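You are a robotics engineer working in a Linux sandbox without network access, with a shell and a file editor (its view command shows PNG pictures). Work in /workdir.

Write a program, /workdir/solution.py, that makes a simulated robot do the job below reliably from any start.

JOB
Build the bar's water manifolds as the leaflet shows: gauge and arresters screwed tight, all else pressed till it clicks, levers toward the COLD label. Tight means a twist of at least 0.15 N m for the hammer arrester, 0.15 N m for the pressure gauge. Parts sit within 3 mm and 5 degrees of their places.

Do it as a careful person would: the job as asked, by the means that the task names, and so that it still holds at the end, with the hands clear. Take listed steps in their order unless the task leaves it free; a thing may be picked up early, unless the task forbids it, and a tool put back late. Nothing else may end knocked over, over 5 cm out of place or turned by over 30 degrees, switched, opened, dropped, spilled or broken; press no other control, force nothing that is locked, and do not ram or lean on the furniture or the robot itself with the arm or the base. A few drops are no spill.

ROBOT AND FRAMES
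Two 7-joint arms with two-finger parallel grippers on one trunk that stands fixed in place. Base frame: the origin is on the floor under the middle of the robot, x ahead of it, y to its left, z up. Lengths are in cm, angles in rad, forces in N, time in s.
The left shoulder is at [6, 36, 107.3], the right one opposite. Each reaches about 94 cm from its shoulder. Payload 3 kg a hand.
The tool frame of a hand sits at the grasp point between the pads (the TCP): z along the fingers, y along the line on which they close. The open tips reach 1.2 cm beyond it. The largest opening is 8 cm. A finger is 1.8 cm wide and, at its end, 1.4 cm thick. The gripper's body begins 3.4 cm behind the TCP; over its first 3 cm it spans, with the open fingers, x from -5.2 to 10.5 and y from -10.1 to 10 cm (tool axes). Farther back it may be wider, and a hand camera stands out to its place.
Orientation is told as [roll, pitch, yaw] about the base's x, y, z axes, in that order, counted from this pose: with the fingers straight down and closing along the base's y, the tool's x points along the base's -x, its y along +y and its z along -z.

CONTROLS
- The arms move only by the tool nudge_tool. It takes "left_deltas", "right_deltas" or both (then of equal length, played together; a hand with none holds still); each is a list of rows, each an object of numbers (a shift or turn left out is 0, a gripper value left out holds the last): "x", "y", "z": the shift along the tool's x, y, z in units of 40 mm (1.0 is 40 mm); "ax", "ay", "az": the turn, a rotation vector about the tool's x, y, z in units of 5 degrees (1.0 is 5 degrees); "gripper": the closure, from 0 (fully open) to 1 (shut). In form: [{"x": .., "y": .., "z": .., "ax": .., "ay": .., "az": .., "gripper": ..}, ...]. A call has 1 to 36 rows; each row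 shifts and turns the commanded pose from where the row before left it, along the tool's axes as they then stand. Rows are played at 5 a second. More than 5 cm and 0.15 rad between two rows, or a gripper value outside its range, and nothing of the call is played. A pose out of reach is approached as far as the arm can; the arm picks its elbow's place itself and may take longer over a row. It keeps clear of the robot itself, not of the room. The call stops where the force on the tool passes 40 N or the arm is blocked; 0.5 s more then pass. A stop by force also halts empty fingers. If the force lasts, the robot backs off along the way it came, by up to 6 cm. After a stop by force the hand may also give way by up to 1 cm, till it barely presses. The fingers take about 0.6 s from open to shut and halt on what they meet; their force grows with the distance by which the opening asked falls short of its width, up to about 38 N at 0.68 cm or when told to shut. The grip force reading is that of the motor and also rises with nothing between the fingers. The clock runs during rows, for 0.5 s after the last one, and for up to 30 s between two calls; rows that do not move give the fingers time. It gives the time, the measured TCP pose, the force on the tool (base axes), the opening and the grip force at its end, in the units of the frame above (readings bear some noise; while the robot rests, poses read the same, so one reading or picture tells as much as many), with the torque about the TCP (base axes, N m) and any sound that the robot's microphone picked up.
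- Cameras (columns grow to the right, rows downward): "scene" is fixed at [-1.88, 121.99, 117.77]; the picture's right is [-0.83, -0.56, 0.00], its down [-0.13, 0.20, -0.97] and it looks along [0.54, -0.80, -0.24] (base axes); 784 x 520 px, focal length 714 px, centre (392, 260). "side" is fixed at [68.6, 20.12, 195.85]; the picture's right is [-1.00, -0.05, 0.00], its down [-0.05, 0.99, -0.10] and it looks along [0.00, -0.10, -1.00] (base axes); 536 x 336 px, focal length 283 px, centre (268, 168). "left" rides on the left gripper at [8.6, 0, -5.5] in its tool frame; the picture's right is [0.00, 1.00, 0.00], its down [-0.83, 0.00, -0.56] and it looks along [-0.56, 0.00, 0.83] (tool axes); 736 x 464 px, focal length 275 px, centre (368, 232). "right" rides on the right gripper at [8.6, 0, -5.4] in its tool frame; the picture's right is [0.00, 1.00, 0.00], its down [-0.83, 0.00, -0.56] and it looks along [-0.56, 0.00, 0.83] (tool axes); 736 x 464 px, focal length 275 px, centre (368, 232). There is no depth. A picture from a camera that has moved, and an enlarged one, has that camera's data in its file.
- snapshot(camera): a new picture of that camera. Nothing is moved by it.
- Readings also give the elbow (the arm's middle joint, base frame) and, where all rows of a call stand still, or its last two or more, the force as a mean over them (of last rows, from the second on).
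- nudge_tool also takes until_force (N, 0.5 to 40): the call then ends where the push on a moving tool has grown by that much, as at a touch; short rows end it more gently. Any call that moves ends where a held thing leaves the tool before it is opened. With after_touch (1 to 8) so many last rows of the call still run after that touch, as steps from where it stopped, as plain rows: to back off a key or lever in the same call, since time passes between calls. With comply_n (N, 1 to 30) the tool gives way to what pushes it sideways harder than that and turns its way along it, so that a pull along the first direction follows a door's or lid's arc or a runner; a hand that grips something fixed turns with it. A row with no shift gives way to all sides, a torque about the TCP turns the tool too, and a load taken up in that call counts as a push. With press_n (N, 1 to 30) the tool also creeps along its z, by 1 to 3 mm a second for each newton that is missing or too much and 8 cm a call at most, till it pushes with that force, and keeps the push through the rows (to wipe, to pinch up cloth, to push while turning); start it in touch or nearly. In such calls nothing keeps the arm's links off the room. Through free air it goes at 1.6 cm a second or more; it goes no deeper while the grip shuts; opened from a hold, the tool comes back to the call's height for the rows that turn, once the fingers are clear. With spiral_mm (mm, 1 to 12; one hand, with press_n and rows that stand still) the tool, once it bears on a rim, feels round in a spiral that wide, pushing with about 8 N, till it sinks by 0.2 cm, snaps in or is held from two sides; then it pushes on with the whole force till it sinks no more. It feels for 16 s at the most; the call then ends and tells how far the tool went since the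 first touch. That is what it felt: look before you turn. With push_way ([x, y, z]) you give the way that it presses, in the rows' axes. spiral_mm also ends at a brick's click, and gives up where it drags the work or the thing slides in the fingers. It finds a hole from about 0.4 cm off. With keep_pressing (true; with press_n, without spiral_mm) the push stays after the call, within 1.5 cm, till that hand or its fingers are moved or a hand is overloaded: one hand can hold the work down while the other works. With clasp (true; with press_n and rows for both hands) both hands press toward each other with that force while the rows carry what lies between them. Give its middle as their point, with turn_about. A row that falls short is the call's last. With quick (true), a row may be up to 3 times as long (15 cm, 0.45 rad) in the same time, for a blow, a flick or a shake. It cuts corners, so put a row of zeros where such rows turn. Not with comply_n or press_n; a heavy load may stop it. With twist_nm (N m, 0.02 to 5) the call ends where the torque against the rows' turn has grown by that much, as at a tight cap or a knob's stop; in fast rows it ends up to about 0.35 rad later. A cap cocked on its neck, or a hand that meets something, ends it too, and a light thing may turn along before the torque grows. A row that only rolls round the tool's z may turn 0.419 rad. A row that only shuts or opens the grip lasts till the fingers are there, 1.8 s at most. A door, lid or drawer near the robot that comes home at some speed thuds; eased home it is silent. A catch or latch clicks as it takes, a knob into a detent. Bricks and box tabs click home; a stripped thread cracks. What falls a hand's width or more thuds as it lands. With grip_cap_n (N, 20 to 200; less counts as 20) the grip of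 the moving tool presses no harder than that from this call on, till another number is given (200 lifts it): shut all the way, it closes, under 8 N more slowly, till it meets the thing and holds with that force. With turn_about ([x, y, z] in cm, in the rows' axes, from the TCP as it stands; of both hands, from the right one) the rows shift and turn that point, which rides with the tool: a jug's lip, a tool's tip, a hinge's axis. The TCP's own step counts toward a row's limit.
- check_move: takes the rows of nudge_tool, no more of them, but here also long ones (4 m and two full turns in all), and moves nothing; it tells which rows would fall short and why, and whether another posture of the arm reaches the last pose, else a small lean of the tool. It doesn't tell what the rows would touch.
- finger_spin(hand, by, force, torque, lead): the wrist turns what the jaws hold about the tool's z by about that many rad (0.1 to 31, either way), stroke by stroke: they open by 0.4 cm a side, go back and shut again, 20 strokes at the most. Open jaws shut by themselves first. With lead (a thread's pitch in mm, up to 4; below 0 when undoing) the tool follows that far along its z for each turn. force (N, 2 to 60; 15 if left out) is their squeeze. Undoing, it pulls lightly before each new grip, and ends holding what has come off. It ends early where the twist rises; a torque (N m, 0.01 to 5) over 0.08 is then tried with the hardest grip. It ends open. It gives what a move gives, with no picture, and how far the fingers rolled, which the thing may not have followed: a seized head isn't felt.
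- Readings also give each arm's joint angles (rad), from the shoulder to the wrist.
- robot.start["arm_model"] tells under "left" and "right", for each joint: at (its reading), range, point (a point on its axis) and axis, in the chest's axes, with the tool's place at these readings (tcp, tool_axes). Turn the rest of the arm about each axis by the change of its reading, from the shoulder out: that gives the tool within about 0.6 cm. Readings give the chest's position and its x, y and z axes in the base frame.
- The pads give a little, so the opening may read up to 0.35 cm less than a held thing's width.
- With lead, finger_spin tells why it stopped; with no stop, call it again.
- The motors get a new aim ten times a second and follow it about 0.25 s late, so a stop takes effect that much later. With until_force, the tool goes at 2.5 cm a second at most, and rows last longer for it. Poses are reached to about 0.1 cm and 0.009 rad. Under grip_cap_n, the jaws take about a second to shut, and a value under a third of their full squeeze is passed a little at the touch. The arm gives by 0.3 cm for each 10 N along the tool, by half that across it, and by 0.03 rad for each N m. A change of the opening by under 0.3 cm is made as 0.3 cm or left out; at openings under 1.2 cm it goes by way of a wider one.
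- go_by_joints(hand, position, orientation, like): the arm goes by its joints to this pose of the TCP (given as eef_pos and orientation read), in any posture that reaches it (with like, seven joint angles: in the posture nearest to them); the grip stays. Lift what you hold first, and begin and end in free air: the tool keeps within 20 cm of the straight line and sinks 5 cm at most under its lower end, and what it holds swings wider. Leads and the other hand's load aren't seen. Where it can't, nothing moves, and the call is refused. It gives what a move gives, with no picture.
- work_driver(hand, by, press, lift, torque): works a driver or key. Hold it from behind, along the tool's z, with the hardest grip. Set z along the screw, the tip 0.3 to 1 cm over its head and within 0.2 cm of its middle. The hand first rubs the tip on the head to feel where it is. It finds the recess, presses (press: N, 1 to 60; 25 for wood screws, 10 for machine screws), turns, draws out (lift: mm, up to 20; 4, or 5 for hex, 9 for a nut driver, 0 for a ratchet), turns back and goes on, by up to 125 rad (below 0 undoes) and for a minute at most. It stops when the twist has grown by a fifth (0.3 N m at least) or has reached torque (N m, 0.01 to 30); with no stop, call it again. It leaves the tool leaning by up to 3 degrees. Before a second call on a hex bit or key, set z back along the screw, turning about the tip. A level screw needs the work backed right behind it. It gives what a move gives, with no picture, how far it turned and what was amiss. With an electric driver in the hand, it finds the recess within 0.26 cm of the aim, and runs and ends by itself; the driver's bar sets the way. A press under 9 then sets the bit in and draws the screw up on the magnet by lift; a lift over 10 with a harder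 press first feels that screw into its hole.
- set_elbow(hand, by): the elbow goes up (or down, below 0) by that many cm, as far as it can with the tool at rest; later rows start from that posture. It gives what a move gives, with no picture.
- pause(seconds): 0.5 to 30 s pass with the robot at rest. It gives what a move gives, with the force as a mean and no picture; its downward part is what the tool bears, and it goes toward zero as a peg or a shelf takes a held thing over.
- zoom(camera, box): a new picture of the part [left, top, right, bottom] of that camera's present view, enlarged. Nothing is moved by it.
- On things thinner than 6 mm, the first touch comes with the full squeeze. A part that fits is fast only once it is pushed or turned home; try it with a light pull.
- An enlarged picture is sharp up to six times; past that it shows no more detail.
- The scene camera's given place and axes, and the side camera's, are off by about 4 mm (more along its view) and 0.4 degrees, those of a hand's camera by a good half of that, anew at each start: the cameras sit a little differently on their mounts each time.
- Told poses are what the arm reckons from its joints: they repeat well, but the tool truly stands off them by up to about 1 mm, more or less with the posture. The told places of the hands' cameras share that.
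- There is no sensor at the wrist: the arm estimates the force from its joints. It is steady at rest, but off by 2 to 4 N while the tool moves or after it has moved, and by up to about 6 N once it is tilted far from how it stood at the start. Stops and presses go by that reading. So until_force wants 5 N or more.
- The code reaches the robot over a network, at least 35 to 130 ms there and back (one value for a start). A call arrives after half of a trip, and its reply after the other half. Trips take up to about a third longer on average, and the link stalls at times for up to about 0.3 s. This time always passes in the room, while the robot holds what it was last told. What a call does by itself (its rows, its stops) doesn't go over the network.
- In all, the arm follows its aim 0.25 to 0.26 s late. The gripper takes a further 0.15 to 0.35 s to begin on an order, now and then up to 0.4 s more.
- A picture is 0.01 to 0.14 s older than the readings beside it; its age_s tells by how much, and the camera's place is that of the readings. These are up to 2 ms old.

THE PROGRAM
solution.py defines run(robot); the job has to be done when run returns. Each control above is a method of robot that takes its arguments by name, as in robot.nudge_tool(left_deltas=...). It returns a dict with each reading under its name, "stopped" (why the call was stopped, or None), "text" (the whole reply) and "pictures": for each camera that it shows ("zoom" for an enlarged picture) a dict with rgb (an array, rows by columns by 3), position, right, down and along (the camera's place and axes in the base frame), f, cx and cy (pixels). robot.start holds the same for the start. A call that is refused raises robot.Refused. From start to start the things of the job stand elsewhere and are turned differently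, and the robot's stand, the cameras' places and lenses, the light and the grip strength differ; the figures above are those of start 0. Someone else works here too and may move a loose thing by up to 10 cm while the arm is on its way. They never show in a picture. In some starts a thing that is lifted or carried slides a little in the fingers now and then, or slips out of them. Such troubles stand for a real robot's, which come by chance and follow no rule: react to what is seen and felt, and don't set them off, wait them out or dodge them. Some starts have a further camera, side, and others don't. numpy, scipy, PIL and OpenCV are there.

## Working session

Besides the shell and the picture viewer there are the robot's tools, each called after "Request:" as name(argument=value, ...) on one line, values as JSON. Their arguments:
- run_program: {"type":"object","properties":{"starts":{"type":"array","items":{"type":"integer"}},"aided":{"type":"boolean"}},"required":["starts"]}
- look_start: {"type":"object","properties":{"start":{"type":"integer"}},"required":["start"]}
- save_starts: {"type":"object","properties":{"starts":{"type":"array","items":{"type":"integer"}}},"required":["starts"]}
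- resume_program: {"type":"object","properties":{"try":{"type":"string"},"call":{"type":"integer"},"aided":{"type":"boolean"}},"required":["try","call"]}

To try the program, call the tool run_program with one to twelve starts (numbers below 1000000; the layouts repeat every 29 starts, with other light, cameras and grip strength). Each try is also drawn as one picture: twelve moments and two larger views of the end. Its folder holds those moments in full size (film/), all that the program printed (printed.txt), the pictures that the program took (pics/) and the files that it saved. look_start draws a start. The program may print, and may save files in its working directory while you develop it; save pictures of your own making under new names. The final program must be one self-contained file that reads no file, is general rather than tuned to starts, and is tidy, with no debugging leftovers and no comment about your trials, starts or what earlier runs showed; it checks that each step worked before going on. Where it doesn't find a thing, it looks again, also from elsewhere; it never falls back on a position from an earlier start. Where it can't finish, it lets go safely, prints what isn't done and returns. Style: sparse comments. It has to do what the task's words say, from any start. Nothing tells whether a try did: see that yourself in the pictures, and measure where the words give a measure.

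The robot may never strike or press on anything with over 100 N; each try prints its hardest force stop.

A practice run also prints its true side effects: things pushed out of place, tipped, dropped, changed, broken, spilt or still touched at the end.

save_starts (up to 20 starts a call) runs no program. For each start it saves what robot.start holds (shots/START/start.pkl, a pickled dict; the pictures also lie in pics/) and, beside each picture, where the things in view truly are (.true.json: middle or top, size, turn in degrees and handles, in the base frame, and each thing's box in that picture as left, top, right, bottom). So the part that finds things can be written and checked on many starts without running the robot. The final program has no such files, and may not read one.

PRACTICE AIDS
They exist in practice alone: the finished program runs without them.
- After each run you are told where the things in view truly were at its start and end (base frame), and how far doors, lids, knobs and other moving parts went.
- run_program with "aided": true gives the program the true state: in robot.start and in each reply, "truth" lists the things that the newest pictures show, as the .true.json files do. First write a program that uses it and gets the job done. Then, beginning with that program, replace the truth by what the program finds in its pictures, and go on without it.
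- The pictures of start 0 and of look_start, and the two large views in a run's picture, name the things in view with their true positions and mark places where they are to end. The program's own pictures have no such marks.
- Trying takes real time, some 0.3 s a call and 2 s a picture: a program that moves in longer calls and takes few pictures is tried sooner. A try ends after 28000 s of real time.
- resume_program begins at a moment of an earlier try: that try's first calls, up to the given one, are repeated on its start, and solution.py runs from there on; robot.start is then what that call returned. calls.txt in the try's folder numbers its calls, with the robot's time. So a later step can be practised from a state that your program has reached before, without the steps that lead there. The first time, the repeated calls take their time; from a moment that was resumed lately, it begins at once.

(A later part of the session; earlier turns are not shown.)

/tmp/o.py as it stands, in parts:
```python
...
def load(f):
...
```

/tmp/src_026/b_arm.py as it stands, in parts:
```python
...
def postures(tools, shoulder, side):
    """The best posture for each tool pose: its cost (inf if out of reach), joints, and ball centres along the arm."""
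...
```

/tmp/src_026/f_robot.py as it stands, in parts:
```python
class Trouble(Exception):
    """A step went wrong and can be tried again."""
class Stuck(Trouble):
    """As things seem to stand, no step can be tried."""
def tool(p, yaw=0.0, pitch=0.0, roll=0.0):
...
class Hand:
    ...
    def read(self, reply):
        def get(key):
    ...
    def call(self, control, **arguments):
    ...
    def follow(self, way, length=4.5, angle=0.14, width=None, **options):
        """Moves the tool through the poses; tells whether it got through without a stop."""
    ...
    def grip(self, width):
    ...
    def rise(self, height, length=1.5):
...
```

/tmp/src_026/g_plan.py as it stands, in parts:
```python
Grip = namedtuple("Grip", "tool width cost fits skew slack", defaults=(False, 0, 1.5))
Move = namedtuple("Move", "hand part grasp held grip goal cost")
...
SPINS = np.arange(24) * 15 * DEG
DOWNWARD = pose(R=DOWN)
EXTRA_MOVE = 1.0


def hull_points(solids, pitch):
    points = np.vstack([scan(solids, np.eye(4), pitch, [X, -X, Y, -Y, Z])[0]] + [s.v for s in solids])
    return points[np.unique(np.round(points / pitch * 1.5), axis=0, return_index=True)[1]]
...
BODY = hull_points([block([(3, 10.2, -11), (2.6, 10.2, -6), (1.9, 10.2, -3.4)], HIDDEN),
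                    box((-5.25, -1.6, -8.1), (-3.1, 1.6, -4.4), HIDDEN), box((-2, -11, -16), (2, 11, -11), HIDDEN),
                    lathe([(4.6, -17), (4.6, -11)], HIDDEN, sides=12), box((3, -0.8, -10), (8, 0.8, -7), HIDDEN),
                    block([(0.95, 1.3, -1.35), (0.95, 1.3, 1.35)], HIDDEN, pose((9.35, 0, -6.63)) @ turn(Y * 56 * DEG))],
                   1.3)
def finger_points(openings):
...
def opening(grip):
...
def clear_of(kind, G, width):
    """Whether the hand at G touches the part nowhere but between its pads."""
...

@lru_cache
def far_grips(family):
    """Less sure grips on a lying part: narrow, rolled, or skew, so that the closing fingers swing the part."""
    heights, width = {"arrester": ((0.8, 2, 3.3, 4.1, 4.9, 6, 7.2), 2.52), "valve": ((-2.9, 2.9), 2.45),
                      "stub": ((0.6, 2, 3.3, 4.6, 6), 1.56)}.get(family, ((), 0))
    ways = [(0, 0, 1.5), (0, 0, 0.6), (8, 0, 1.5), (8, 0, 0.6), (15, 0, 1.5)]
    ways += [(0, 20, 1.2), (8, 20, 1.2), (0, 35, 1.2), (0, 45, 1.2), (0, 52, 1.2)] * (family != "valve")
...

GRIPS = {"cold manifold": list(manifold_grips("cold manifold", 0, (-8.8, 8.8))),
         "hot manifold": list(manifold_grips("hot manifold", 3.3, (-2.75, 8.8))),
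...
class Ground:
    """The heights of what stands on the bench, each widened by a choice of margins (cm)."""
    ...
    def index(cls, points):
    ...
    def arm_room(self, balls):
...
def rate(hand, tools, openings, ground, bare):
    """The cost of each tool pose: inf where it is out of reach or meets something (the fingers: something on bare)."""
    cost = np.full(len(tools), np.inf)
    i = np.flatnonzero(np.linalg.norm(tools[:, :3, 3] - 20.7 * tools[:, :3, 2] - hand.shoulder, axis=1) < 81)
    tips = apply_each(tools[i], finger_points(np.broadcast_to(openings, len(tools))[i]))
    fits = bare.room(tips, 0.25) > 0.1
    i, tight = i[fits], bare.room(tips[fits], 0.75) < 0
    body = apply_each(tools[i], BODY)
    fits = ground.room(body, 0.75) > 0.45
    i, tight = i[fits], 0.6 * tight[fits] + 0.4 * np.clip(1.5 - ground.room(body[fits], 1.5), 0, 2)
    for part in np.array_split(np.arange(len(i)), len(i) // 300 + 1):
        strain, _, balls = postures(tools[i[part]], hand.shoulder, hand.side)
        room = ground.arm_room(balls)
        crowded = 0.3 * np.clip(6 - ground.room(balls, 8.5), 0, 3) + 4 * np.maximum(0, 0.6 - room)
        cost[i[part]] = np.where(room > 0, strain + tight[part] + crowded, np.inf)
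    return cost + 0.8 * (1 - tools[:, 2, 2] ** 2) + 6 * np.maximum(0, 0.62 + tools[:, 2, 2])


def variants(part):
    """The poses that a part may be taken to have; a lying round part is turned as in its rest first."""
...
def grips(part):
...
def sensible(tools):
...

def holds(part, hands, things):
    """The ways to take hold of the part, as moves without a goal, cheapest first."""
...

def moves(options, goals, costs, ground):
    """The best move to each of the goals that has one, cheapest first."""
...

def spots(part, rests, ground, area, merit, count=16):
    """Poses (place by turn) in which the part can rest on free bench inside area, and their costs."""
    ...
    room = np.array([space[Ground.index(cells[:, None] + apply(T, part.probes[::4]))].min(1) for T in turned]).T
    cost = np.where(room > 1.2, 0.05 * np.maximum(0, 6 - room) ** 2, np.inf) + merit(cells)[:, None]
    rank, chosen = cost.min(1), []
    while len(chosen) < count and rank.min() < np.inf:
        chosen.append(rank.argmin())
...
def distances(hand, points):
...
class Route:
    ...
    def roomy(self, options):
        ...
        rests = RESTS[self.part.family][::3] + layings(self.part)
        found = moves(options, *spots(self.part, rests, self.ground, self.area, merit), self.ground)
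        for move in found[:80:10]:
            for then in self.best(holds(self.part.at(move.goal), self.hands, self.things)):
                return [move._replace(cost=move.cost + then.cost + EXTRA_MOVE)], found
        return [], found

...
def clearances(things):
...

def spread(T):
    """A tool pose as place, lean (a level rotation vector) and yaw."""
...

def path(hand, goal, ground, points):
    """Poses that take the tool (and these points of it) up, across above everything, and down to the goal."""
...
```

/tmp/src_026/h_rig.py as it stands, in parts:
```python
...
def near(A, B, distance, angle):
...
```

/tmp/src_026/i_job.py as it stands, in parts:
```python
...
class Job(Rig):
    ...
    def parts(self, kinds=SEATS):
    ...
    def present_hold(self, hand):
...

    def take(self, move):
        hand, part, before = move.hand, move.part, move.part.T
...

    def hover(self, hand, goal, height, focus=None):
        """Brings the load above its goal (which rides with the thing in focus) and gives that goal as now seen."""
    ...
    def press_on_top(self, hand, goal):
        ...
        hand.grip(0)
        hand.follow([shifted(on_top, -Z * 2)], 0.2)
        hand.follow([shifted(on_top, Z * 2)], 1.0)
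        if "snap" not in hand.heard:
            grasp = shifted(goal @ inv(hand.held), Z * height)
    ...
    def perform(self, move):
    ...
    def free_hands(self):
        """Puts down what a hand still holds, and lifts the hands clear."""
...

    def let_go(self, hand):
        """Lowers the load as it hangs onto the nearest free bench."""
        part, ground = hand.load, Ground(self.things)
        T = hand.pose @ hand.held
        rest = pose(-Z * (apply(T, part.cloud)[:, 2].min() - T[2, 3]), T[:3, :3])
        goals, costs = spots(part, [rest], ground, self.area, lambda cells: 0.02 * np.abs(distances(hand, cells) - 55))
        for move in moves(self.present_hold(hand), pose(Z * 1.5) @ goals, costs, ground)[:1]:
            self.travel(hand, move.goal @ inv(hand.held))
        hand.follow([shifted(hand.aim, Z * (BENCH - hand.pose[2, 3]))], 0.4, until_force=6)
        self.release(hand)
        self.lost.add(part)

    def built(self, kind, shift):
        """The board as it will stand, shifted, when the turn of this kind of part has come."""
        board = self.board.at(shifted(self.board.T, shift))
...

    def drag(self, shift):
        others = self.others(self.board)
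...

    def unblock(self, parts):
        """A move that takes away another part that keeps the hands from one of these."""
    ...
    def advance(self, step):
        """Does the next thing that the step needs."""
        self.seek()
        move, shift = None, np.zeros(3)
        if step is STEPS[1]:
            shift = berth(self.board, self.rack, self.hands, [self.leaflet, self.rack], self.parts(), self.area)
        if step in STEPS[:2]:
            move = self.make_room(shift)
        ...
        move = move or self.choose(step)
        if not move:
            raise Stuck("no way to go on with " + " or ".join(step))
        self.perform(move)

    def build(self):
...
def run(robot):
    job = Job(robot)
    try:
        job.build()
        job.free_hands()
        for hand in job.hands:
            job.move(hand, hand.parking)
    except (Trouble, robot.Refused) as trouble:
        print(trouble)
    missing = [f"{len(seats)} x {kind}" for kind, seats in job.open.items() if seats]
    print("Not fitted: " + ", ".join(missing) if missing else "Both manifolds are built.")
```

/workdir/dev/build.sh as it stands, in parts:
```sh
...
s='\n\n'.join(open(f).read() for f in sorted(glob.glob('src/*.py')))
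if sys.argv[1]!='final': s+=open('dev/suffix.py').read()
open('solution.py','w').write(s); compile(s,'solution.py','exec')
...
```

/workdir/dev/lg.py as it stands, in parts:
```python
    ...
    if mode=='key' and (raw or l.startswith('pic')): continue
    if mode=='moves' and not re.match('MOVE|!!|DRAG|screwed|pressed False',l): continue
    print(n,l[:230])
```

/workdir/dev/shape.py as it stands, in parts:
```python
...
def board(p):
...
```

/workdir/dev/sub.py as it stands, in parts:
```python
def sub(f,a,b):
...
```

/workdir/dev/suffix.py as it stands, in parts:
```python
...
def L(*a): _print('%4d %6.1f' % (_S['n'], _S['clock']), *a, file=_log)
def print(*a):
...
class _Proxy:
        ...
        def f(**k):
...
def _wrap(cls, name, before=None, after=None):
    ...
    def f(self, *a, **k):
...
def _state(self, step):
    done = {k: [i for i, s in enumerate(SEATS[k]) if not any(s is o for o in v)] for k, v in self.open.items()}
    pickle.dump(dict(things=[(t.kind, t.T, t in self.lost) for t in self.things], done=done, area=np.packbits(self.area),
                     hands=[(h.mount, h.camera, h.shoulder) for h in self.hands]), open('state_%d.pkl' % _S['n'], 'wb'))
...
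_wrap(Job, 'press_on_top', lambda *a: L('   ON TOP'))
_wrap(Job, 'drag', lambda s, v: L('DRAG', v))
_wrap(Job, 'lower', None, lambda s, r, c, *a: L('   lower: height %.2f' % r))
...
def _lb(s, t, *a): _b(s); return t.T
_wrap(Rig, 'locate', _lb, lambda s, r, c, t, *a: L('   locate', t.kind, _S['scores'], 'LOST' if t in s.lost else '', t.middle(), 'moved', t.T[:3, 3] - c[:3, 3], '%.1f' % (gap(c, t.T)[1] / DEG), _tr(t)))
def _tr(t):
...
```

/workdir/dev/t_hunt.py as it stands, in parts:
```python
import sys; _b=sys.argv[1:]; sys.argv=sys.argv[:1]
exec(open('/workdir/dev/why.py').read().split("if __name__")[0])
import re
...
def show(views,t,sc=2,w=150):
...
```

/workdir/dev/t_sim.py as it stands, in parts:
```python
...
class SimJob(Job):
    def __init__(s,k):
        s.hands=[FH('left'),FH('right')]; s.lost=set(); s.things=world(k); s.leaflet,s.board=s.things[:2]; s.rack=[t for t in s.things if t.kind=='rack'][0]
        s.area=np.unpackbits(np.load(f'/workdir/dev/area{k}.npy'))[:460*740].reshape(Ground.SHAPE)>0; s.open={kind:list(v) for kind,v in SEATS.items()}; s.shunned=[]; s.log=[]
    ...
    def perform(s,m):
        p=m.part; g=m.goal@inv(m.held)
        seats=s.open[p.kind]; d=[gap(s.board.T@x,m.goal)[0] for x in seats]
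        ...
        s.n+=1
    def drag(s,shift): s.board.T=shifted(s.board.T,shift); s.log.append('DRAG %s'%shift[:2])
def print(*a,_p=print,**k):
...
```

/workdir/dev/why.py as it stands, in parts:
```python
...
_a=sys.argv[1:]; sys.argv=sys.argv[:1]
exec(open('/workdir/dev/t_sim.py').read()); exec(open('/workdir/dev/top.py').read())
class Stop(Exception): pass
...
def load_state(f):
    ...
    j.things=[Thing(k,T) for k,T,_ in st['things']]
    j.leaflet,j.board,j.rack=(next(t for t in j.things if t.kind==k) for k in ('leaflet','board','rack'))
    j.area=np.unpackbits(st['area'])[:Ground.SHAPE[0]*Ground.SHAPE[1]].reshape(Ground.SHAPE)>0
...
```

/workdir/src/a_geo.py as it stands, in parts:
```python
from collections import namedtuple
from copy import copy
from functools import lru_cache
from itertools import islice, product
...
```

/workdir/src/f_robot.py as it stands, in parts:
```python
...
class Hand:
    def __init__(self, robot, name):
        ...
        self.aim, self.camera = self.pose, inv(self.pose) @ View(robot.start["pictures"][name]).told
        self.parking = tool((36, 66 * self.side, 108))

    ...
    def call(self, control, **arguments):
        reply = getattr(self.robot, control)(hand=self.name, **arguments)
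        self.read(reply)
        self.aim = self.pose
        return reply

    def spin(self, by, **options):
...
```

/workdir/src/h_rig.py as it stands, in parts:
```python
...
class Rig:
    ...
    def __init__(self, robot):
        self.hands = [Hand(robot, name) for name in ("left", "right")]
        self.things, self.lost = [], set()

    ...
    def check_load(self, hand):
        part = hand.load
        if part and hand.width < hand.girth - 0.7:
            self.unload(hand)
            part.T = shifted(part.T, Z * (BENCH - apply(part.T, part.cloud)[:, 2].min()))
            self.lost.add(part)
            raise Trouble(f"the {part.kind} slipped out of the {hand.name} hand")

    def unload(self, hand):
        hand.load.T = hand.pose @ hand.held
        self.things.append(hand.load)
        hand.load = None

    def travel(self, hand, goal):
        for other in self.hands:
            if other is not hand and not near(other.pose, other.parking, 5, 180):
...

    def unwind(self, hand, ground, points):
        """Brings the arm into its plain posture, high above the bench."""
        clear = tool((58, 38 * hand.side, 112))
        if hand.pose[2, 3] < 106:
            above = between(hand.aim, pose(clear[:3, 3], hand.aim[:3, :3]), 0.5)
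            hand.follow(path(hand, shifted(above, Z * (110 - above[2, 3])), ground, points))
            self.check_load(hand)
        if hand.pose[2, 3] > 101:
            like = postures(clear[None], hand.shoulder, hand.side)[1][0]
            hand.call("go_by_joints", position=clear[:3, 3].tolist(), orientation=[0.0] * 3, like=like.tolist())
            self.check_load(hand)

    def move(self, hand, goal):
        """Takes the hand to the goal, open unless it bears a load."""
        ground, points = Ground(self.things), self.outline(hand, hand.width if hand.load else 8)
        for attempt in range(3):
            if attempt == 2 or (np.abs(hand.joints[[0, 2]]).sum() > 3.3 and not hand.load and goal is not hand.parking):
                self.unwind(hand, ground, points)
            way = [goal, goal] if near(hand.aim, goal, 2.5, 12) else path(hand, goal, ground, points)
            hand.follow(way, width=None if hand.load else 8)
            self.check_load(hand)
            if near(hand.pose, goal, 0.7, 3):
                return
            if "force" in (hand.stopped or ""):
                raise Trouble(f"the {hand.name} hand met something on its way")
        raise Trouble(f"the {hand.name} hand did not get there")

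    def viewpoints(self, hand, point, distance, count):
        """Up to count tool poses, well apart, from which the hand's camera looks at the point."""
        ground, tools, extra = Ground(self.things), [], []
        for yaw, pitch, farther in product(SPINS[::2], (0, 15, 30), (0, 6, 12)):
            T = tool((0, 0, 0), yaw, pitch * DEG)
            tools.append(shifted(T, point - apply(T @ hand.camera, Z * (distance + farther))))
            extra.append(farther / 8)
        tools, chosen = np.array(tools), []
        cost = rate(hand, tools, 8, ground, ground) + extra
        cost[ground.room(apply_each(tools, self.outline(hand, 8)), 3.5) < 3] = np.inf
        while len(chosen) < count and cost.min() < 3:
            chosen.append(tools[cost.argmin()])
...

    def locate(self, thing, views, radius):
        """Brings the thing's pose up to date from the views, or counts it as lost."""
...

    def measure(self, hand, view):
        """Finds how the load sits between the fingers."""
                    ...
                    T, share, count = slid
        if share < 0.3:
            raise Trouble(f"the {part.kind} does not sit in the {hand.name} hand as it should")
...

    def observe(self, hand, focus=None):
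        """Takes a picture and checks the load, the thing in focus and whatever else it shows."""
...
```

View /tmp/a.png

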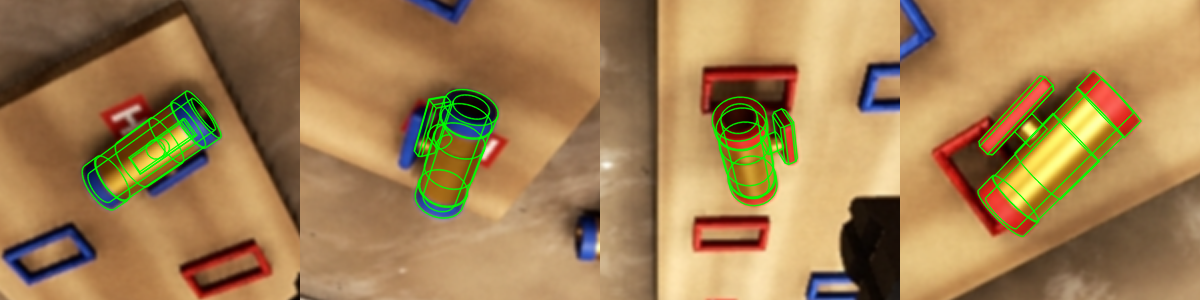

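```bash
cd /workdir; python - <<'E'
exec(open('/workdir/dev/sub.py').read())
# ---- robot
sub('f','tool((36, 66 * self.side, 108))','tool((62, 64 * self.side, 107))')
sub('f','''        reply = getattr(self.robot, control)(hand=self.name, **arguments)
        self.read(reply)''','''        try:
            reply = getattr(self.robot, control)(hand=self.name, **arguments)
        except self.robot.Refused as refusal:
            raise Trouble(f"{control} was refused: {refusal}") from refusal
        self.read(reply)''')
# ---- plan
sub('g','''@lru_cache
def far_grips(family):
    """Less sure grips on a lying part: narrow, rolled, or skew, so that the closing fingers swing the part."""
    heights, width = {"arrester": ((0.8, 2, 3.3, 4.1, 4.9, 6, 7.2), 2.52), "valve": ((-2.9, 2.9), 2.45),
                      "stub": ((0.6, 2, 3.3, 4.6, 6), 1.56)}.get(family, ((), 0))
''','''@lru_cache
def far_grips(family):
    """Less sure grips on a lying part: narrow, rolled, or skew, so that the closing fingers swing the part."""
    heights, width = SHAFTS.get(family, ((), 0))
''')
sub('g','''EXTRA_MOVE = 1.0
''','''EXTRA_MOVE = 1.0
# Places along a part's axis where it can be pinched, and its width there.
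SHAFTS = {"arrester": ((0.8, 2, 3.3, 4.1, 4.9, 6, 7.2), 2.52), "valve": ((-2.9, 2.9), 2.45),
          "stub": ((0.6, 2, 3.3, 4.6, 6), 1.56)}
''')
sub('g','''GRIPS = {"cold manifold"''','''def handles(part):
    """Where the fingers can close on the part as it lies: (middle, closing direction, width)."""
    if part.family == "manifold":
        shafts = [(pose((x, 0, 2.15)) @ ALONG_X, 3.0) for x in np.arange(14.4, part.cloud[:, 0].min() + 0.5, -1.8)]
        shafts += [(pose((x, 0, 5.4)), 1.57) for x in OUTLETS]
    else:
        heights, width = SHAFTS.get(part.family, ((2.6,), 4.6))
        shafts = [(pose(Z * z), width) for z in heights]
    for at, width in shafts:
        middle, axis = (part.T @ at)[:3, 3], (part.T @ at)[:3, 2]
        for spin in np.arange(28) * np.pi / 14:
            yield middle, rot(axis * spin) @ unit(np.cross(axis, Z + 1e-6 * X)), width
    for way in (1, -1) if part.family == "valve" else ():
        yield part.T[:3, 3], way * part.T[:3, 2], 6.1


def free_grips(part):
    """Grips for a part that lies anyhow; bite is how far the pads reach past the handle's middle."""
    back, centre = inv(part.T), part.middle()
    for middle, y, width in handles(part):
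        if abs(y[2]) < 0.45:
            x = unit(np.cross(Z, y))
            R, cost = np.c_[x, y, np.cross(x, y)], 3 + 3 * abs(y[2]) + ((middle - centre) ** 2).sum() / 16
            for pitch, bite in product(np.arange(-60, 61, 12) * DEG, (1.0, 0.65, 0.3)):
                lift = 1.2 * np.cos(pitch) + 0.9 * abs(np.sin(pitch)) - bite
                G = back @ pose(middle - lift * R[:, 2], R @ rot(Y * pitch))
                yield from (Grip(G, width, cost + 2.5 - bite - slack, slack=slack) for slack in (1.5, 0.6))


GRIPS = {"cold manifold"''')
sub('g','''    cost = np.full(len(tools), np.inf)
    i = np.flatnonzero(np.linalg.norm(tools[:, :3, 3] - 20.7 * tools[:, :3, 2] - hand.shoulder, axis=1) < 81)
    tips = apply_each(tools[i], finger_points(np.broadcast_to(openings, len(tools))[i]))
    fits = bare.room(tips, 0.25) > 0.1
    i, tight = i[fits], bare.room(tips[fits], 0.75) < 0
    body = apply_each(tools[i], BODY)
    fits = ground.room(body, 0.75) > 0.45
    i, tight = i[fits], 0.6 * tight[fits] + 0.4 * np.clip(1.5 - ground.room(body[fits], 1.5), 0, 2)
    for part in np.array_split(np.arange(len(i)), len(i) // 300 + 1):
        strain, _, balls = postures(tools[i[part]], hand.shoulder, hand.side)
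        room = ground.arm_room(balls)
        crowded = 0.3 * np.clip(6 - ground.room(balls, 8.5), 0, 3) + 4 * np.maximum(0, 0.6 - room)
        cost[i[part]] = np.where(room > 0, strain + tight[part] + crowded, np.inf)
''','''    cost, openings = np.full(len(tools), np.inf), np.broadcast_to(openings, len(tools))
    within = np.flatnonzero(np.linalg.norm(tools[:, :3, 3] - 20.7 * tools[:, :3, 2] - hand.shoulder, axis=1) < 81)
    for i in np.array_split(within, len(within) // 400 + 1):
        tips = apply_each(tools[i], finger_points(openings[i]))
        fits = bare.room(tips, 0.25) > 0.1
        i, tight = i[fits], bare.room(tips[fits], 0.75) < 0
        body = apply_each(tools[i], BODY)
        fits = ground.room(body, 0.75) > 0.45
        i, tight = i[fits], 0.6 * tight[fits] + 0.4 * np.clip(1.5 - ground.room(body[fits], 1.5), 0, 2)
        strain, _, balls = postures(tools[i], hand.shoulder, hand.side)
        room = ground.arm_room(balls)
        crowded = 0.3 * np.clip(6 - ground.room(balls, 8.5), 0, 3) + 4 * np.maximum(0, 0.6 - room)
        cost[i] = np.where(room > 0, strain + tight + crowded, np.inf)
''')
s=open('/workdir/src/g_plan.py').read()
a=s.index('def holds(part, hands, things):'); b=s.index('def moves(options')
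s=s[:a]+'''def rated(part, pairs, hands, things):
    """Those of these (pose of the part, grip) that a hand can take, as moves without a goal, cheapest first."""
    bare, ground, found = Ground(things), Ground(things + [part]), []
    options = [Move(None, part, nudged(T @ g.tool, np.r_[0, 0, 0, Z * g.skew]), inv(g.tool), g, None, g.cost)
               for T, g in pairs]
    for hand in hands if options else ():
        costs = rate(hand, np.array([m.grasp for m in options]), [opening(m.grip) for m in options], ground, bare)
        found += [m._replace(hand=hand, cost=m.cost + c) for m, c in zip(options, costs) if c < np.inf]
    return sorted(found, key=lambda m: m.cost)


def free_holds(part, some, hands, things, count):
    found = rated(part, [(part.T, g) for g in some], hands, things)
    return list(islice((m for m in found if clear_of(part.kind, m.grip.tool, m.grip.width)), count))


def holds(part, hands, things, anyhow=False):
    """The ways to take hold of the part and lift it, cheapest first."""
    def usable(poses, some):
        return rated(part, [(T, g) for T, g in product(poses, some) if sensible(T @ g.tool)], hands, things)

    found = usable(variants(part), grips(part))
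    if not any(m.cost < 2.5 for m in found) and abs(part.T[2, 2]) < 0.8:
        found += usable(variants(part)[:1], far_grips(part.family))
    if anyhow and not any(m.cost < 4 for m in found):
        part_as_laid = part.at(variants(part)[0])
        some = [g for g in free_grips(part_as_laid) if g.cost < 7 and sensible(part_as_laid.T @ g.tool)]
        found += [m._replace(part=part) for m in free_holds(part_as_laid, some, hands, things, 150)]
    return sorted(found, key=lambda m: m.cost)


'''+s[b:]
open('/workdir/src/g_plan.py','w').write(s)
sub('g','''    cost = np.where(room > 1.2, 0.05 * np.maximum(0, 6 - room) ** 2, np.inf) + merit(cells)[:, None]
''','''    cost = np.where(room > 1.2, 0.05 * np.maximum(0, 6 - room) ** 2, np.inf)
    cost += (merit(cells) + 0.7 * brink(part, area)[Ground.index(cells)])[:, None]
''')
sub('g','''def spots(part, rests''','''def brink(part, area):
    """For each cell: the danger that the part, let fall there, leaves the bench."""
    inward = ndimage.distance_transform_edt(area) - ndimage.distance_transform_edt(~area)
    rolls = part.family in ("arrester", "stub")
    return np.maximum(0, (18 if rolls else 9) - inward.reshape(-1) * Ground.CELL) ** 2 / 50


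def as_it_hangs(part):
    return pose(Z * (part.T[2, 3] - apply(part.T, part.cloud)[:, 2].min()), part.T[:3, :3])


def spots(part, rests''')
sub('g','''        found = moves(options, *spots(self.part, rests, self.ground, self.area, merit), self.ground)
        for move in found[:80:10]:''','''        found = moves(options, *spots(self.part, rests, self.ground, self.area, merit), self.ground)
        if not found:
            hanging = [as_it_hangs(options[0].part.at(m.grasp @ m.held)) for m in options[:1] if not m.grip.skew]
            return [], hanging and moves(options, *spots(self.part, hanging, self.ground, self.area, merit), self.ground)
        for move in found[:80:10]:''')
sub('g','''def spread(T):''','''def pushes(part, way):
    """Poses of the tool with its shut fingertips just behind the part."""
    points, axis = apply(part.T, part.cloud), part.T[:3, 0 if part.family == "manifold" else 2]
    low = points[points[:, 2] < points[:, 2].min() + 2.6]
    rear = low[low @ way < (low @ way).min() + 0.3].mean(0)
    for aside, quarter, pitch in product((0, -0.7, 0.7), range(4), np.arange(-2, 3) * 18 * DEG):
        tip = rear - 2.3 * way + aside * np.cross(Z, way)
        yield tool(tip + Z * (1.2 * np.cos(pitch) + 0.9 * abs(np.sin(pitch)) - 0.35), heading(axis) + quarter * np.pi / 2, pitch)


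def slides(part, hands, things, area):
    """Moves that draw or push a part that can't be lifted to a freer or nearer place, best first."""
    bare, ground, points = Ground(things), Ground(things + [part]), apply(part.T, part.cloud[::4])
    axis, lengths = part.T[:3, 0 if part.family == "manifold" else 2], np.arange(0, 17, 2)
    pulls, danger, found = free_holds(part, free_grips(part), hands, things, 8), brink(part, area), []
    for way in (rot(Z * (heading(axis) + spin)) @ X for spin in SPINS):
        shifts = lengths[:, None] * way
        cells, middles = Ground.index(points + shifts[:, None]), part.middle() + shifts
        caught = np.mean(bare.maps[0.25].reshape(-1)[cells] > points[:, 2] + 0.3, 1)
        free = np.logical_and.accumulate((caught < caught[0] + 0.04) & (danger[Ground.index(middles)] < 7))
        plight = np.clip(bare.maps[3.5].reshape(-1)[cells] - points[:, 2].min(), 0, 4).mean(1) + 0.03 * lengths
        plight += 0.2 * np.maximum(0, np.min([distances(hand, middles) for hand in hands], 0) - 74)
        plight += 0.3 * danger[Ground.index(middles)]
        if not (free & (plight < plight[0] - 0.1)).any():
            continue
        shoves = [Move(hand, part, T, inv(T) @ part.T, Grip(None, 0, 0, slack=0), None, 3)
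                  for T in pushes(part, way) for hand in hands]
        for hand in hands:
            ways = [m for m in pulls + shoves if m.hand is hand]
            tools, gaps = np.array([m.grasp for m in ways]), np.array([opening(m.grip) for m in ways])
            strain = np.where(gaps > 0, 0, rate(hand, tools, 0, ground, ground) + 3)
            for shift, gain in zip(shifts[free][1:], (plight[0] - plight)[free][1:]):
                i = np.flatnonzero(strain < np.inf)
                strain[i] = np.maximum(strain[i], rate(hand, pose(shift) @ tools[i], gaps[i], bare, bare))
                found += [ways[k]._replace(goal=shifted(part.T, shift), cost=0.1 * strain[k] - gain)
                          for k in np.argsort(strain)[:3] if strain[k] < np.inf and gain > 0.1]
    return sorted(found, key=lambda m: m.cost)


def detour(hand, part, start, end, things, area):
    """Up to two corners on the level way along which a dropped part would come to the least harm."""
    cells = np.indices(Ground.SHAPE).reshape(2, -1).T * Ground.CELL + Ground.LO
    hazard = 1 + brink(part, area) + 0.5 * np.maximum(0, np.abs(distances(hand, cells) - 60) - 17)
    hazard += 3 * np.clip(1 - clearances(things) / 5, 0, 1)
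    hazard += 3 * (Ground(things).maps[1.5].reshape(-1) > BENCH + 4.5)
    nodes = np.vstack([start, end, np.argwhere(area[::20, ::20]) * 20 * Ground.CELL + Ground.LO])
    legs = nodes[None] - nodes[:, None]
    along = nodes[:, None, None] + legs[:, :, None] * np.linspace(0, 1, 24)[:, None]
    length = np.linalg.norm(legs, axis=-1)
    cost = hazard[Ground.index(along)].mean(-1) * length + 4 * (length > 0)
    return nodes[list(np.unravel_index((cost[0, :, None] + cost + cost[1]).argmin(), cost.shape))]


def spread(T):''')
s=open('/workdir/src/g_plan.py').read()
a=s.index('def path(hand, goal')
s=s[:a]+'''def path(hand, goal, ground, points, corners=()):
    """Poses that take the tool (and these points of it) up, across above everything, and down to the goal.

    A load goes more slowly than an empty hand, and no higher than it has to.
    """
    ends = np.array([spread(hand.aim), spread(goal)])
    for end, roll in zip(ends, (hand.joints[6], postures(goal[None], hand.shoulder, hand.side)[1][0, 6])):
        natural = hand.side * roll + heading(end[:3] - hand.shoulder)
        end[6] = natural + wrap(end[6] - natural)
    corners = np.vstack([ends[0, :2], *corners, ends[1, :2]])
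    run = np.r_[0, np.cumsum(np.linalg.norm(np.diff(corners, axis=0), axis=1) + 1e-6)]
    pace, slope, lowest = (2.5, 1.5, 3) if hand.load else (4, 0, 10 if run[-1] > 5 else 3)
    change = ends[1] - ends[0]
    count = int(max(np.hypot(run[-1], change[2]) / pace, np.linalg.norm(change[3:]) / 0.125)) + 2
    line = np.linspace(*ends, count)
    line[:, :2] = np.transpose([np.interp(np.linspace(0, run[-1], count), run, c) for c in corners.T])
    line = np.array([pose(v[:3], rot(v[3:6]) @ rot(Z * v[6]) @ DOWN) for v in line])
    ramp = slope * np.maximum(0, np.abs(np.arange(count) - np.arange(count)[:, None]) - 1)
    for _ in range(12):
        cost, _, balls = postures(line, hand.shoulder, hand.side)
        body = apply_each(line, points)
        room = np.minimum(ground.room(body, 2.5) - 2, body[..., 2].min(1) - BENCH - lowest)
        room = np.minimum(room, np.where(cost < np.inf, ground.arm_room(balls) - 1.5, 0))
        if room.min() > -0.05 and cost.max() < np.inf:
            break
        line[:, 2, 3] = np.maximum(line[:, 2, 3], (np.where(room < 0, line[:, 2, 3] - room, 0) - ramp).max(1))
        out = (line[:, :3, 3] - hand.shoulder) * (1, 1, 0)
        out = unit(out) * np.sign(np.linalg.norm(out, axis=1) - 58)[:, None]
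        line[:, :3, 3] -= out * ndimage.maximum_filter1d((cost == np.inf) * (room.min() > -0.05), 3)[:, None]
    rises, sinks = (abs(a[2, 3] - b[2, 3]) > 0.5 for a, b in ((hand.aim, line[0]), (goal, line[-1])))
    return [line[0]] * 2 * int(rises) + list(line[1:]) + [line[-1], goal] * int(sinks) + [goal]
'''
open('/workdir/src/g_plan.py','w').write(s)

# ---- rig
sub('h','self.things, self.lost = [], set()','self.things, self.lost, self.strays = [], set(), set()')
s=open('/workdir/src/h_rig.py').read()
a=s.index('    def unwind(self'); b=s.index('    def viewpoints(self')
s=s[:a]+'''    def unwind(self, hand, ground, points):
        """Brings the arm into its plain posture, high above the bench."""
        spot = np.array([60, 40 * hand.side, 110])
        if hand.pose[2, 3] < 106:
            above = pose(np.r_[(hand.aim[:2, 3] + spot[:2]) / 2, 110], hand.aim[:3, :3])
            hand.follow(path(hand, above, ground, points))
            self.check_load(hand)
        for place in (spot, hand.parking[:3, 3], (66, 18 * hand.side, 108)) if hand.pose[2, 3] > 101 else ():
            like = postures(tool(place)[None], hand.shoulder, hand.side)[1][0]
            with suppress(Trouble):
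                hand.call("go_by_joints", position=list(map(float, place)), orientation=[0.0] * 3, like=like.tolist())
                break
        self.check_load(hand)

    def move(self, hand, goal):
        """Takes the hand to the goal, open unless it bears a load."""
        def wound_up():
            return np.abs(hand.joints[[0, 2]]).sum() > 3.3 and not hand.load and goal is not hand.parking

        ground, points = Ground(self.things), self.outline(hand, hand.width if hand.load else 8)
        for attempt in range(3):
            if attempt == 2 or wound_up():
                self.unwind(hand, ground, points)
            if near(hand.aim, goal, 2.5, 12):
                hand.follow([goal, goal], width=None if hand.load else 8)
            elif hand.load:
                corners = detour(hand, hand.load, hand.aim[:2, 3], goal[:2, 3], self.things, self.area)
                hand.follow(path(hand, goal, ground, points, corners if attempt == 0 else ()), 3.2)
            else:
                hand.follow(path(hand, goal, ground, points), width=8)
            self.check_load(hand)
            if near(hand.pose, goal, 0.7, 3) and (attempt or not wound_up()):
                return
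            if "force" in (hand.stopped or ""):
                raise Trouble(f"the {hand.name} hand met something on its way")
        raise Trouble(f"the {hand.name} hand did not get there")

'''+s[b:]
a=s.index('    def locate(self'); b=s.index('    def measure(self')
s=s[:a]+'''    def rediscover(self, thing, views, others, radius):
        """Seeks the thing near its last place: (the thing as found, its score, whether it lies off the bench)."""
        span = radius + np.ptp(thing.cloud, axis=0).max() / 2
        lo, hi = np.maximum(thing.middle()[:2] - span, BENCH_BOX[0]), np.minimum(thing.middle()[:2] + span, BENCH_BOX[1])
        found = [(*f, False) for f in search(thing, Evidence(views, lo, hi, 0.4), others, rests_of(thing))]
        if len(views) < 2 or thing is self.board:
            return [f for f in found if abs(abs(f[0].T[2, 2]) - abs(thing.T[2, 2])) < 0.5 and f[1] > 0.85]
        bench = ndimage.binary_dilation(self.area, iterations=10).reshape(-1)
        surprises = [Surprise(view, others, lambda points: bench[Ground.index(points)]) for view in views]
        found += [(*f, True) for f in hunt(thing, surprises, others, lo, hi)]

        def merit(t, score, stray):
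            support = [s.support(t.kind, t.T[None])[0] for s in surprises]
            return score + 0.5 * np.sum(np.sort(support)[-2:]) - 0.12 * stray

        return sorted((f for f in found if f[1] > SURE), key=lambda f: -merit(*f))

    def locate(self, thing, views, radius):
        """Brings the thing's pose up to date from the views, or counts it as lost."""
        others = [t for t in self.others(thing) if t not in self.lost]
        found = [(*settle(thing, views, others), thing in self.strays)]
        if found[0][1] < SURE or thing in self.lost:
            found = self.rediscover(thing, views, others, radius) + found
        best, score, stray = found[0]
        angle = lever_turn(best, views, others) if thing.family == "valve" and abs(best.T[2, 2]) > 0.9 else 0
        if angle:
            best, score = settle(best.at(best.T @ turn(Z * angle)), views, others)
        if score < SURE - 0.15 * (thing not in self.lost):
            self.lost.add(thing)
        else:
            self.lost.discard(thing)
            (self.strays.add if stray else self.strays.discard)(thing)
            thing.T = aligned(best, thing.T)

'''+s[b:]
a=s.index('        part = hand.load\n        shift, tilt'); b=s.index('        if share < 0.3:')
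s=s[:a]+'''        part = hand.load
        plumb = part.family != "manifold" and min(-hand.pose[2, 2], abs(hand.held[2, 2])) > 0.99
        shift, give = (0.12, 0.001) if part.kind == "arrester" else (0.05, 0.005)
        T, share, count = attempt(0, 0, 0.5, (shift, 0.03, 0.012, 0.01, give, 0.02))
        slips = [(0, 0, 0.035, 0.65), (-0.3, 0, 0.035, 0.65), (0.3, 0, 0.035, 0.65)]
        if plumb:
            slips = [(0, 0, 0.001, 0.65)] + [(tilt, 0, 0.035, 0.36) for tilt in (0, -0.3, 0.3)]
        slips[1:1] = [(0, sag, slips[0][2], 0.5) for sag in (1.2, 2.4, -1.2)]
        for tilt, sag, give, enough in slips + [(tilt, 0, 0.035, slips[-1][3] - 0.1) for tilt in (-0.6, 0.6)]:
            if share < enough:
                slid = attempt(tilt, sag, 1.2, (0.12, 0.03, 0.3, 0.01, give, 0.02))
                if slid[1] > max(share, 0.45) and slid[1] * slid[2] > 1.22 * share * count + 3:
                    T, share, count = slid
'''+s[b:]
a=s.index('    def observe(self')
s=s[:a]+'''    def review(self, views, focus=None):
        """Checks the thing in focus, and whatever else the views show."""
        for thing in sorted(self.things, key=lambda t: t is focus):
            if thing not in (self.leaflet, self.rack) and (thing is focus or thing not in self.lost):
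                likely, seen = agreement(thing, views, self.others(thing))
                if thing is focus or (seen > 0.4 * len(views) and likely < 0.3):
                    self.locate(thing, views, 12)

    def observe(self, hand, focus=None):
        view = hand.view()
        if hand.load:
            self.measure(hand, view)
        self.review([view], focus)
        if focus in self.lost:
            raise Trouble(f"the {focus.kind} is not where it was")

    def close_views(self, thing):
        views, point = [], np.r_[thing.middle()[:2], BENCH + 1]
        for hand in sorted(self.hands, key=lambda h: distances(h, point)):
            if len(views) < 2:
                views += self.overlook(hand, self.viewpoints(hand, point, 26, 3))
        return views

    def seek(self):
        """Looks for what is lost: around its last place, around the board, then all over the bench."""
        for _ in range(8):
            for thing in sorted(self.lost, key=self.things.index)[:1]:
                views, before = [], thing.middle()
                for radius, look in ((18, lambda: self.close_views(thing)), (40, lambda: self.close_views(self.board)),
                                     (150, lambda: sum(map(self.far_views, self.hands), []))):
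                    if thing in self.lost:
                        views += look()
                        self.review(views)
                        self.locate(thing, views, radius)
                if thing in self.lost:
                    raise Stuck(f"the {thing.kind} is nowhere to be seen")
                if thing in self.strays and np.linalg.norm(thing.middle() - before) > 12:
                    self.lost.add(thing)
'''
open('/workdir/src/h_rig.py','w').write(s)
sub('a','from copy import copy\n','from contextlib import suppress\nfrom copy import copy\n')
E
grep -n "def holds" -A8 src/i_job.py | head -12
```

```text
16:    def holds(self, part, things):
17-        """The ways to take the part; those that failed before come last."""
18-        options = [m._replace(cost=m.cost + sum(3 * (h is m.hand and near(T, m.grasp, 2, 25)) for h, T in self.shunned))
19-                   for m in holds(part, self.hands, things)]
20-        return sorted(options, key=lambda m: m.cost)
21-
22-    def route(self, part, things, board=None):
23-        seats = [(board or self.board).T @ seat for seat in self.open[part.kind]]
24-        return Route(part, seats, self.hands, things, self.area)
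```

```bash
cd /workdir; python - <<'E'
exec(open('/workdir/dev/sub.py').read())
sub('g','''        found = moves(options, *spots(self.part, rests, self.ground, self.area, merit), self.ground)
        if not found:
            hanging = [as_it_hangs(options[0].part.at(m.grasp @ m.held)) for m in options[:1] if not m.grip.skew]
            return [], hanging and moves(options, *spots(self.part, hanging, self.ground, self.area, merit), self.ground)
''','''        found = moves(options, *spots(self.part, rests, self.ground, self.area, merit), self.ground)
        if options and not found:
            rests = [as_it_hangs(self.part.at(options[0].grasp @ options[0].held))]
            return [], moves(options, *spots(self.part, rests, self.ground, self.area, merit), self.ground)
''')
sub('g','''        free = np.logical_and.accumulate((caught < caught[0] + 0.04) & (danger[Ground.index(middles)] < 7))
''','''        risk = danger[Ground.index(middles)]
        safe = area.reshape(-1)[Ground.index(middles)] | (risk <= risk[0])
        free = np.logical_and.accumulate(safe & (caught < caught[0] + 0.04))
''')
sub('g','''        plight += 0.3 * danger[Ground.index(middles)]
''','''        plight += 0.3 * risk
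''')
sub('h','''                        self.review(views)
                        self.locate(thing, views, radius)
''','''                        self.locate(thing, views, radius)
                        self.review(views)
''')
sub('i','for m in holds(part, self.hands, things)]\n        return sorted','for m in holds(part, self.hands, things, part is not self.board)]\n        return sorted')
sub('i','''        options = [m._replace(cost=m.cost + sum(3 * (h is m.hand and near(T, m.grasp, 2, 25)) for h, T in self.shunned))
                   for m in holds(part, self.hands, things, part is not self.board)]
        return sorted(options, key=lambda m: m.cost)
''','''        return self.fresh_first(holds(part, self.hands, things, part is not self.board), 3)

    def fresh_first(self, options, penalty):
        def failures(move):
            return sum(hand is move.hand and near(T, move.grasp, 2, 25) for hand, T in self.shunned)

        return sorted((m._replace(cost=m.cost + penalty * failures(m)) for m in options), key=lambda m: m.cost)
''')
s=open('/workdir/src/i_job.py').read()
a=s.index('    def take(self'); b=s.index('    def hover(self')
s=s[:a]+'''    def headroom(self, hand, T):
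        """How far the tool has to be above T for the open hand to be clear of everything."""
        return max(4.5, 1.5 - Ground(self.things).room(apply(T, self.outline(hand, 8)), 1.5))

    def approach(self, move):
        hand, part, before = move.hand, move.part, move.part.T
        height = self.headroom(hand, move.grasp) + 0.5
        self.travel(hand, shifted(move.grasp, Z * height))
        self.observe(hand, part)
        if not near(before, part.T, 1.2, 12):
            raise Trouble(f"the {part.kind} has been moved")
        grasp = part.T @ inv(before) @ move.grasp
        hand.follow([shifted(grasp, Z * (height - 1))] * 4, width=opening(move.grip))
        hand.follow([shifted(grasp, Z * 0.6), grasp], 0.5, until_force=9)
        if hand.pose[2, 3] > grasp[2, 3] + 0.3 or not near(hand.pose, grasp, 0.6, 4):
            raise Trouble(f"the fingers did not get down beside the {part.kind}")

    def take(self, move):
        hand, part = move.hand, move.part
        self.approach(move)
        hand.grip(0)
        if abs(hand.width - move.grip.width) > 0.45:
            self.lost.add(part)
            raise Trouble(f"the fingers did not close on the {part.kind} as they should")
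        self.things.remove(part)
        self.strays.discard(part)
        hand.load, hand.held, hand.girth = part, move.held, hand.width

    def release(self, hand, slack=1.5):
        if hand.width > 0.5:
            hand.grip(min(8, hand.width + slack))
        if hand.load:
            self.unload(hand)
        hand.rise(min(14, self.headroom(hand, hand.pose)))

'''+s[b:]
a=s.index('    def let_go(self'); b=s.index('    def built(self')
s=s[:a]+'''    def let_go(self, hand):
        """Lowers the load as it hangs onto the nearest free bench."""
        part, ground = hand.load, Ground(self.things)
        rest = as_it_hangs(part.at(hand.pose @ hand.held))
        goals, costs = spots(part, [rest], ground, self.area, lambda cells: 0.02 * np.abs(distances(hand, cells) - 55))
        for move in moves(self.present_hold(hand), pose(Z * 1.5) @ goals, costs, ground)[:1]:
            with suppress(Trouble):
                self.travel(hand, move.goal @ inv(hand.held))
        if hand.load:
            hand.follow([shifted(hand.aim, Z * (BENCH - hand.pose[2, 3]))], 0.4, until_force=6)
        self.release(hand)
        self.lost.add(part)

'''+s[b:]
a=s.index('    def drag(self'); b=s.index('    def unblock(self')
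s=s[:a]+'''    def slide(self, move):
        """Draws a thing along by a grip, or pushes it with shut fingertips."""
        hand, shift = move.hand, (move.goal - move.part.T)[:3, 3]
        self.shunned.append((hand, move.grasp))
        (self.take if move.grip.width else self.approach)(move)
        hand.follow([shifted(hand.aim, shift)], 0.9, **({} if move.part is self.board else {"until_force": 15}))
        self.release(hand, move.grip.slack)
        if move.part is self.board:
            self.shunned.pop()
            self.observe(hand, self.board)
        else:
            move.part.T = move.goal
            self.lost.add(move.part)

    def drag(self, shift):
        others = self.others(self.board)
        options = [m._replace(cost=m.cost - 0.1 * (m.grasp[:3, 3] - self.board.T[:3, 3]) @ unit(shift))
                   for m in self.holds(self.board, others)]
        for move in moves(sorted(options, key=lambda m: m.cost), shifted(self.board.T, shift), 0, Ground(others))[:1]:
            return self.slide(move)
        raise Trouble("no hand can draw the board nearer")

    def dislodge(self, part):
        """Slides a part that can't be lifted; tells whether there was a way to."""
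        found = self.fresh_first(slides(part, self.hands, self.others(part), self.area), 0.5)
        if found:
            self.slide(found[0])
        return bool(found)

    def retrieve(self, part, step):
        """Deals with a part that has fallen onto other things; tells whether there was a way to."""
        others = self.others(part)
        route, options = self.route(part, others), self.holds(part, others)
        found = (route.best(options) if part.kind in step else []) or route.aside(options)
        if found:
            self.perform(found[0])
        return bool(found) or self.dislodge(part)

'''+s[b:]
open('/workdir/src/i_job.py','w').write(s)
sub('i','''        self.seek()
        move, shift = None, np.zeros(3)
''','''        self.seek()
        if any(self.retrieve(part, step) for part in self.parts() if part in self.strays):
            return
        move, shift = None, np.zeros(3)
''')
sub('i','''        if not move:
            raise Stuck("no way to go on with " + " or ".join(step))
        self.perform(move)
''','''        if move:
            self.perform(move)
        elif not any(self.dislodge(part) for part in self.parts(step)):
            raise Stuck("no way to go on with " + " or ".join(step))
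''')
sub('i','''        hand.follow([shifted(on_top, -Z * 2)], 0.2)
        hand.follow([shifted(on_top, Z * 2)], 1.0)
''','''        for pace in 0.2, 0.35, 0.5:
            if "snap" not in hand.heard:
                hand.follow([shifted(on_top, -Z * 2.3)], pace)
                hand.follow([shifted(on_top, Z * 2)], 1.0)
''')
sub('i','''    job = Job(robot)
    try:
        job.build()
        job.free_hands()
        for hand in job.hands:
            job.move(hand, hand.parking)
    except (Trouble, robot.Refused) as trouble:
        print(trouble)
''','''    job = Job(robot)
    for stage in job.build, job.free_hands, job.park:
        try:
            stage()
        except Trouble as trouble:
            print(trouble)
''')
sub('h','''    def viewpoints(self''','''    def park(self):
        for hand in self.hands:
            self.move(hand, hand.parking)

    def viewpoints(self''')
sub('dev/t_sim.py','s.lost=set();','s.lost=set(); s.strays=set();')
sub('dev/t_sim.py',"    def drag(s,shift):","    def slide(s,m): s.log.append('%s %s %s'%('PULL' if m.grip.width else 'PUSH',m.part.kind,(m.goal-m.part.T)[:2,3])); m.part.T=m.goal\n    def drag(s,shift):")
sub('dev/t_sim.py',"        p=m.part; g=m.goal@inv(m.held)","        p=m.part; g=m.goal@inv(m.held); s.strays.discard(p)")
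sub('dev/suffix.py',"_wrap(Job, 'drag',","_wrap(Job, 'slide', lambda s, m: L('SLIDE', m.hand.name, m.part.kind, m.part.middle(), 'by', (m.goal - m.part.T)[:2, 3], 'w %.1f lean %.0f' % (m.grip.width, _lean(m.grasp))))\n_wrap(Job, 'drag',")
sub('dev/suffix.py',"'LOST' if t in s.lost else '',","'LOST' if t in s.lost else 'STRAY' if t in s.strays else '',")
sub('dev/suffix.py',"done=done,","done=done, strays=[t in self.strays for t in self.things],")
sub('dev/why.py',"    j.leaflet,j.board,j.rack=","    j.strays={t for t,x in zip(j.things,st.get('strays',())) if x}\n    j.leaflet,j.board,j.rack=")
sub('dev/lg.py',"'MOVE|!!|","'MOVE|SLIDE|INJECT|!!|")
E
cat > dev/t_state.py <<'E'
import sys; _b=sys.argv[1:]; sys.argv=sys.argv[:1]
exec(open('/workdir/dev/why.py').read().split("if __name__")[0])
for a in _b:
    run,n=a.split(':'); j=load_state(f'/workdir/runs/{run}/state_{n}.pkl'); t=time.time(); j.build()
    print(a,'moves',j.n,'%.0fs'%(time.time()-t),{a:len(b) for a,b in j.open.items() if b} or 'DONE','|',', '.join(j.log),flush=True)
E
python dev/t_state.py 026_start22:89; cat dev/t_meas.py
```

```text
026_start22:89 moves 27 18s DONE | PULL hot manifold [-15.91   1.74], l:hm 0>0 lay 6.2, l:hm 30>60 up 4.5, DRAG [-4.  0.], r:aa 18>72 up 6.1, l:cv 42>48 up 3.2, r:hv 42>48 up 4.5, l:cv 36>54 up 4.4, l:hv 42>48 up 3.3, l:cv= 0>0 lay 8.7, l:cv 18>72 up 6.5, l:hv 18>18 lay 9.1, l:hv 18>72 up 7.2
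import sys; _a=sys.argv[1:]; sys.argv=sys.argv[:1]
exec(open('/workdir/dev/ov.py').read().split('if __name__')[0])
_ft=fit_thing; FS=[]
def fit_thing(*a): r=_ft(*a); FS.append('%.2fx%d'%r[1:]); return r
E={}
for d in sorted(sum((glob.glob('/workdir/runs/'+g) for g in _a[1:]),[])):
    run=d.split('/')[-1]
    for m in pickle.load(open(d+'/meas.pkl','rb')):
        if _a[0] not in m['kind'] and _a[0]!='all': continue
        r,h,v,p,m=record(run,m['n']); FS.clear(); msg=''
        try: r.measure(h,v)
        except Trouble as t: msg=str(t)
        D=h.held@inv(m['held']); k=h.load; T=m['truth']; T=T['things'] if isinstance(T,dict) else T or []
        c=apply(h.pose@h.held,(k.cloud.min(0)+k.cloud.max(0))/2); tr=[x for x in T if k.family in x['name'] and np.linalg.norm(c-x['centre'])<1.5]
        e=(np.array(tr[0]['centre'])-c)@h.pose[:3,:3] if tr else np.full(3,np.nan); E.setdefault(k.family,[]).append([float(FS[0][:4]),*e])
        if msg or np.linalg.norm(D[:3,3])>.35 or gap(D,np.eye(4))[1]>3*DEG or np.linalg.norm(e)>.3: print(run,m['n'],k.kind,*FS,'D',D[:3,3].round(2),(rotvec(D[:3,:3])/DEG).round(1),'err',e.round(2),tr[0]['tilt'] if tr else '',msg)
for k,e in E.items(): e=np.array(e); print(k,len(e),'share %.2f min %.2f'%(e[:,0].mean(),e[:,0].min()),np.nanmean(e[:,1:],0).round(2),np.nanstd(e[:,1:],0).round(2))
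```

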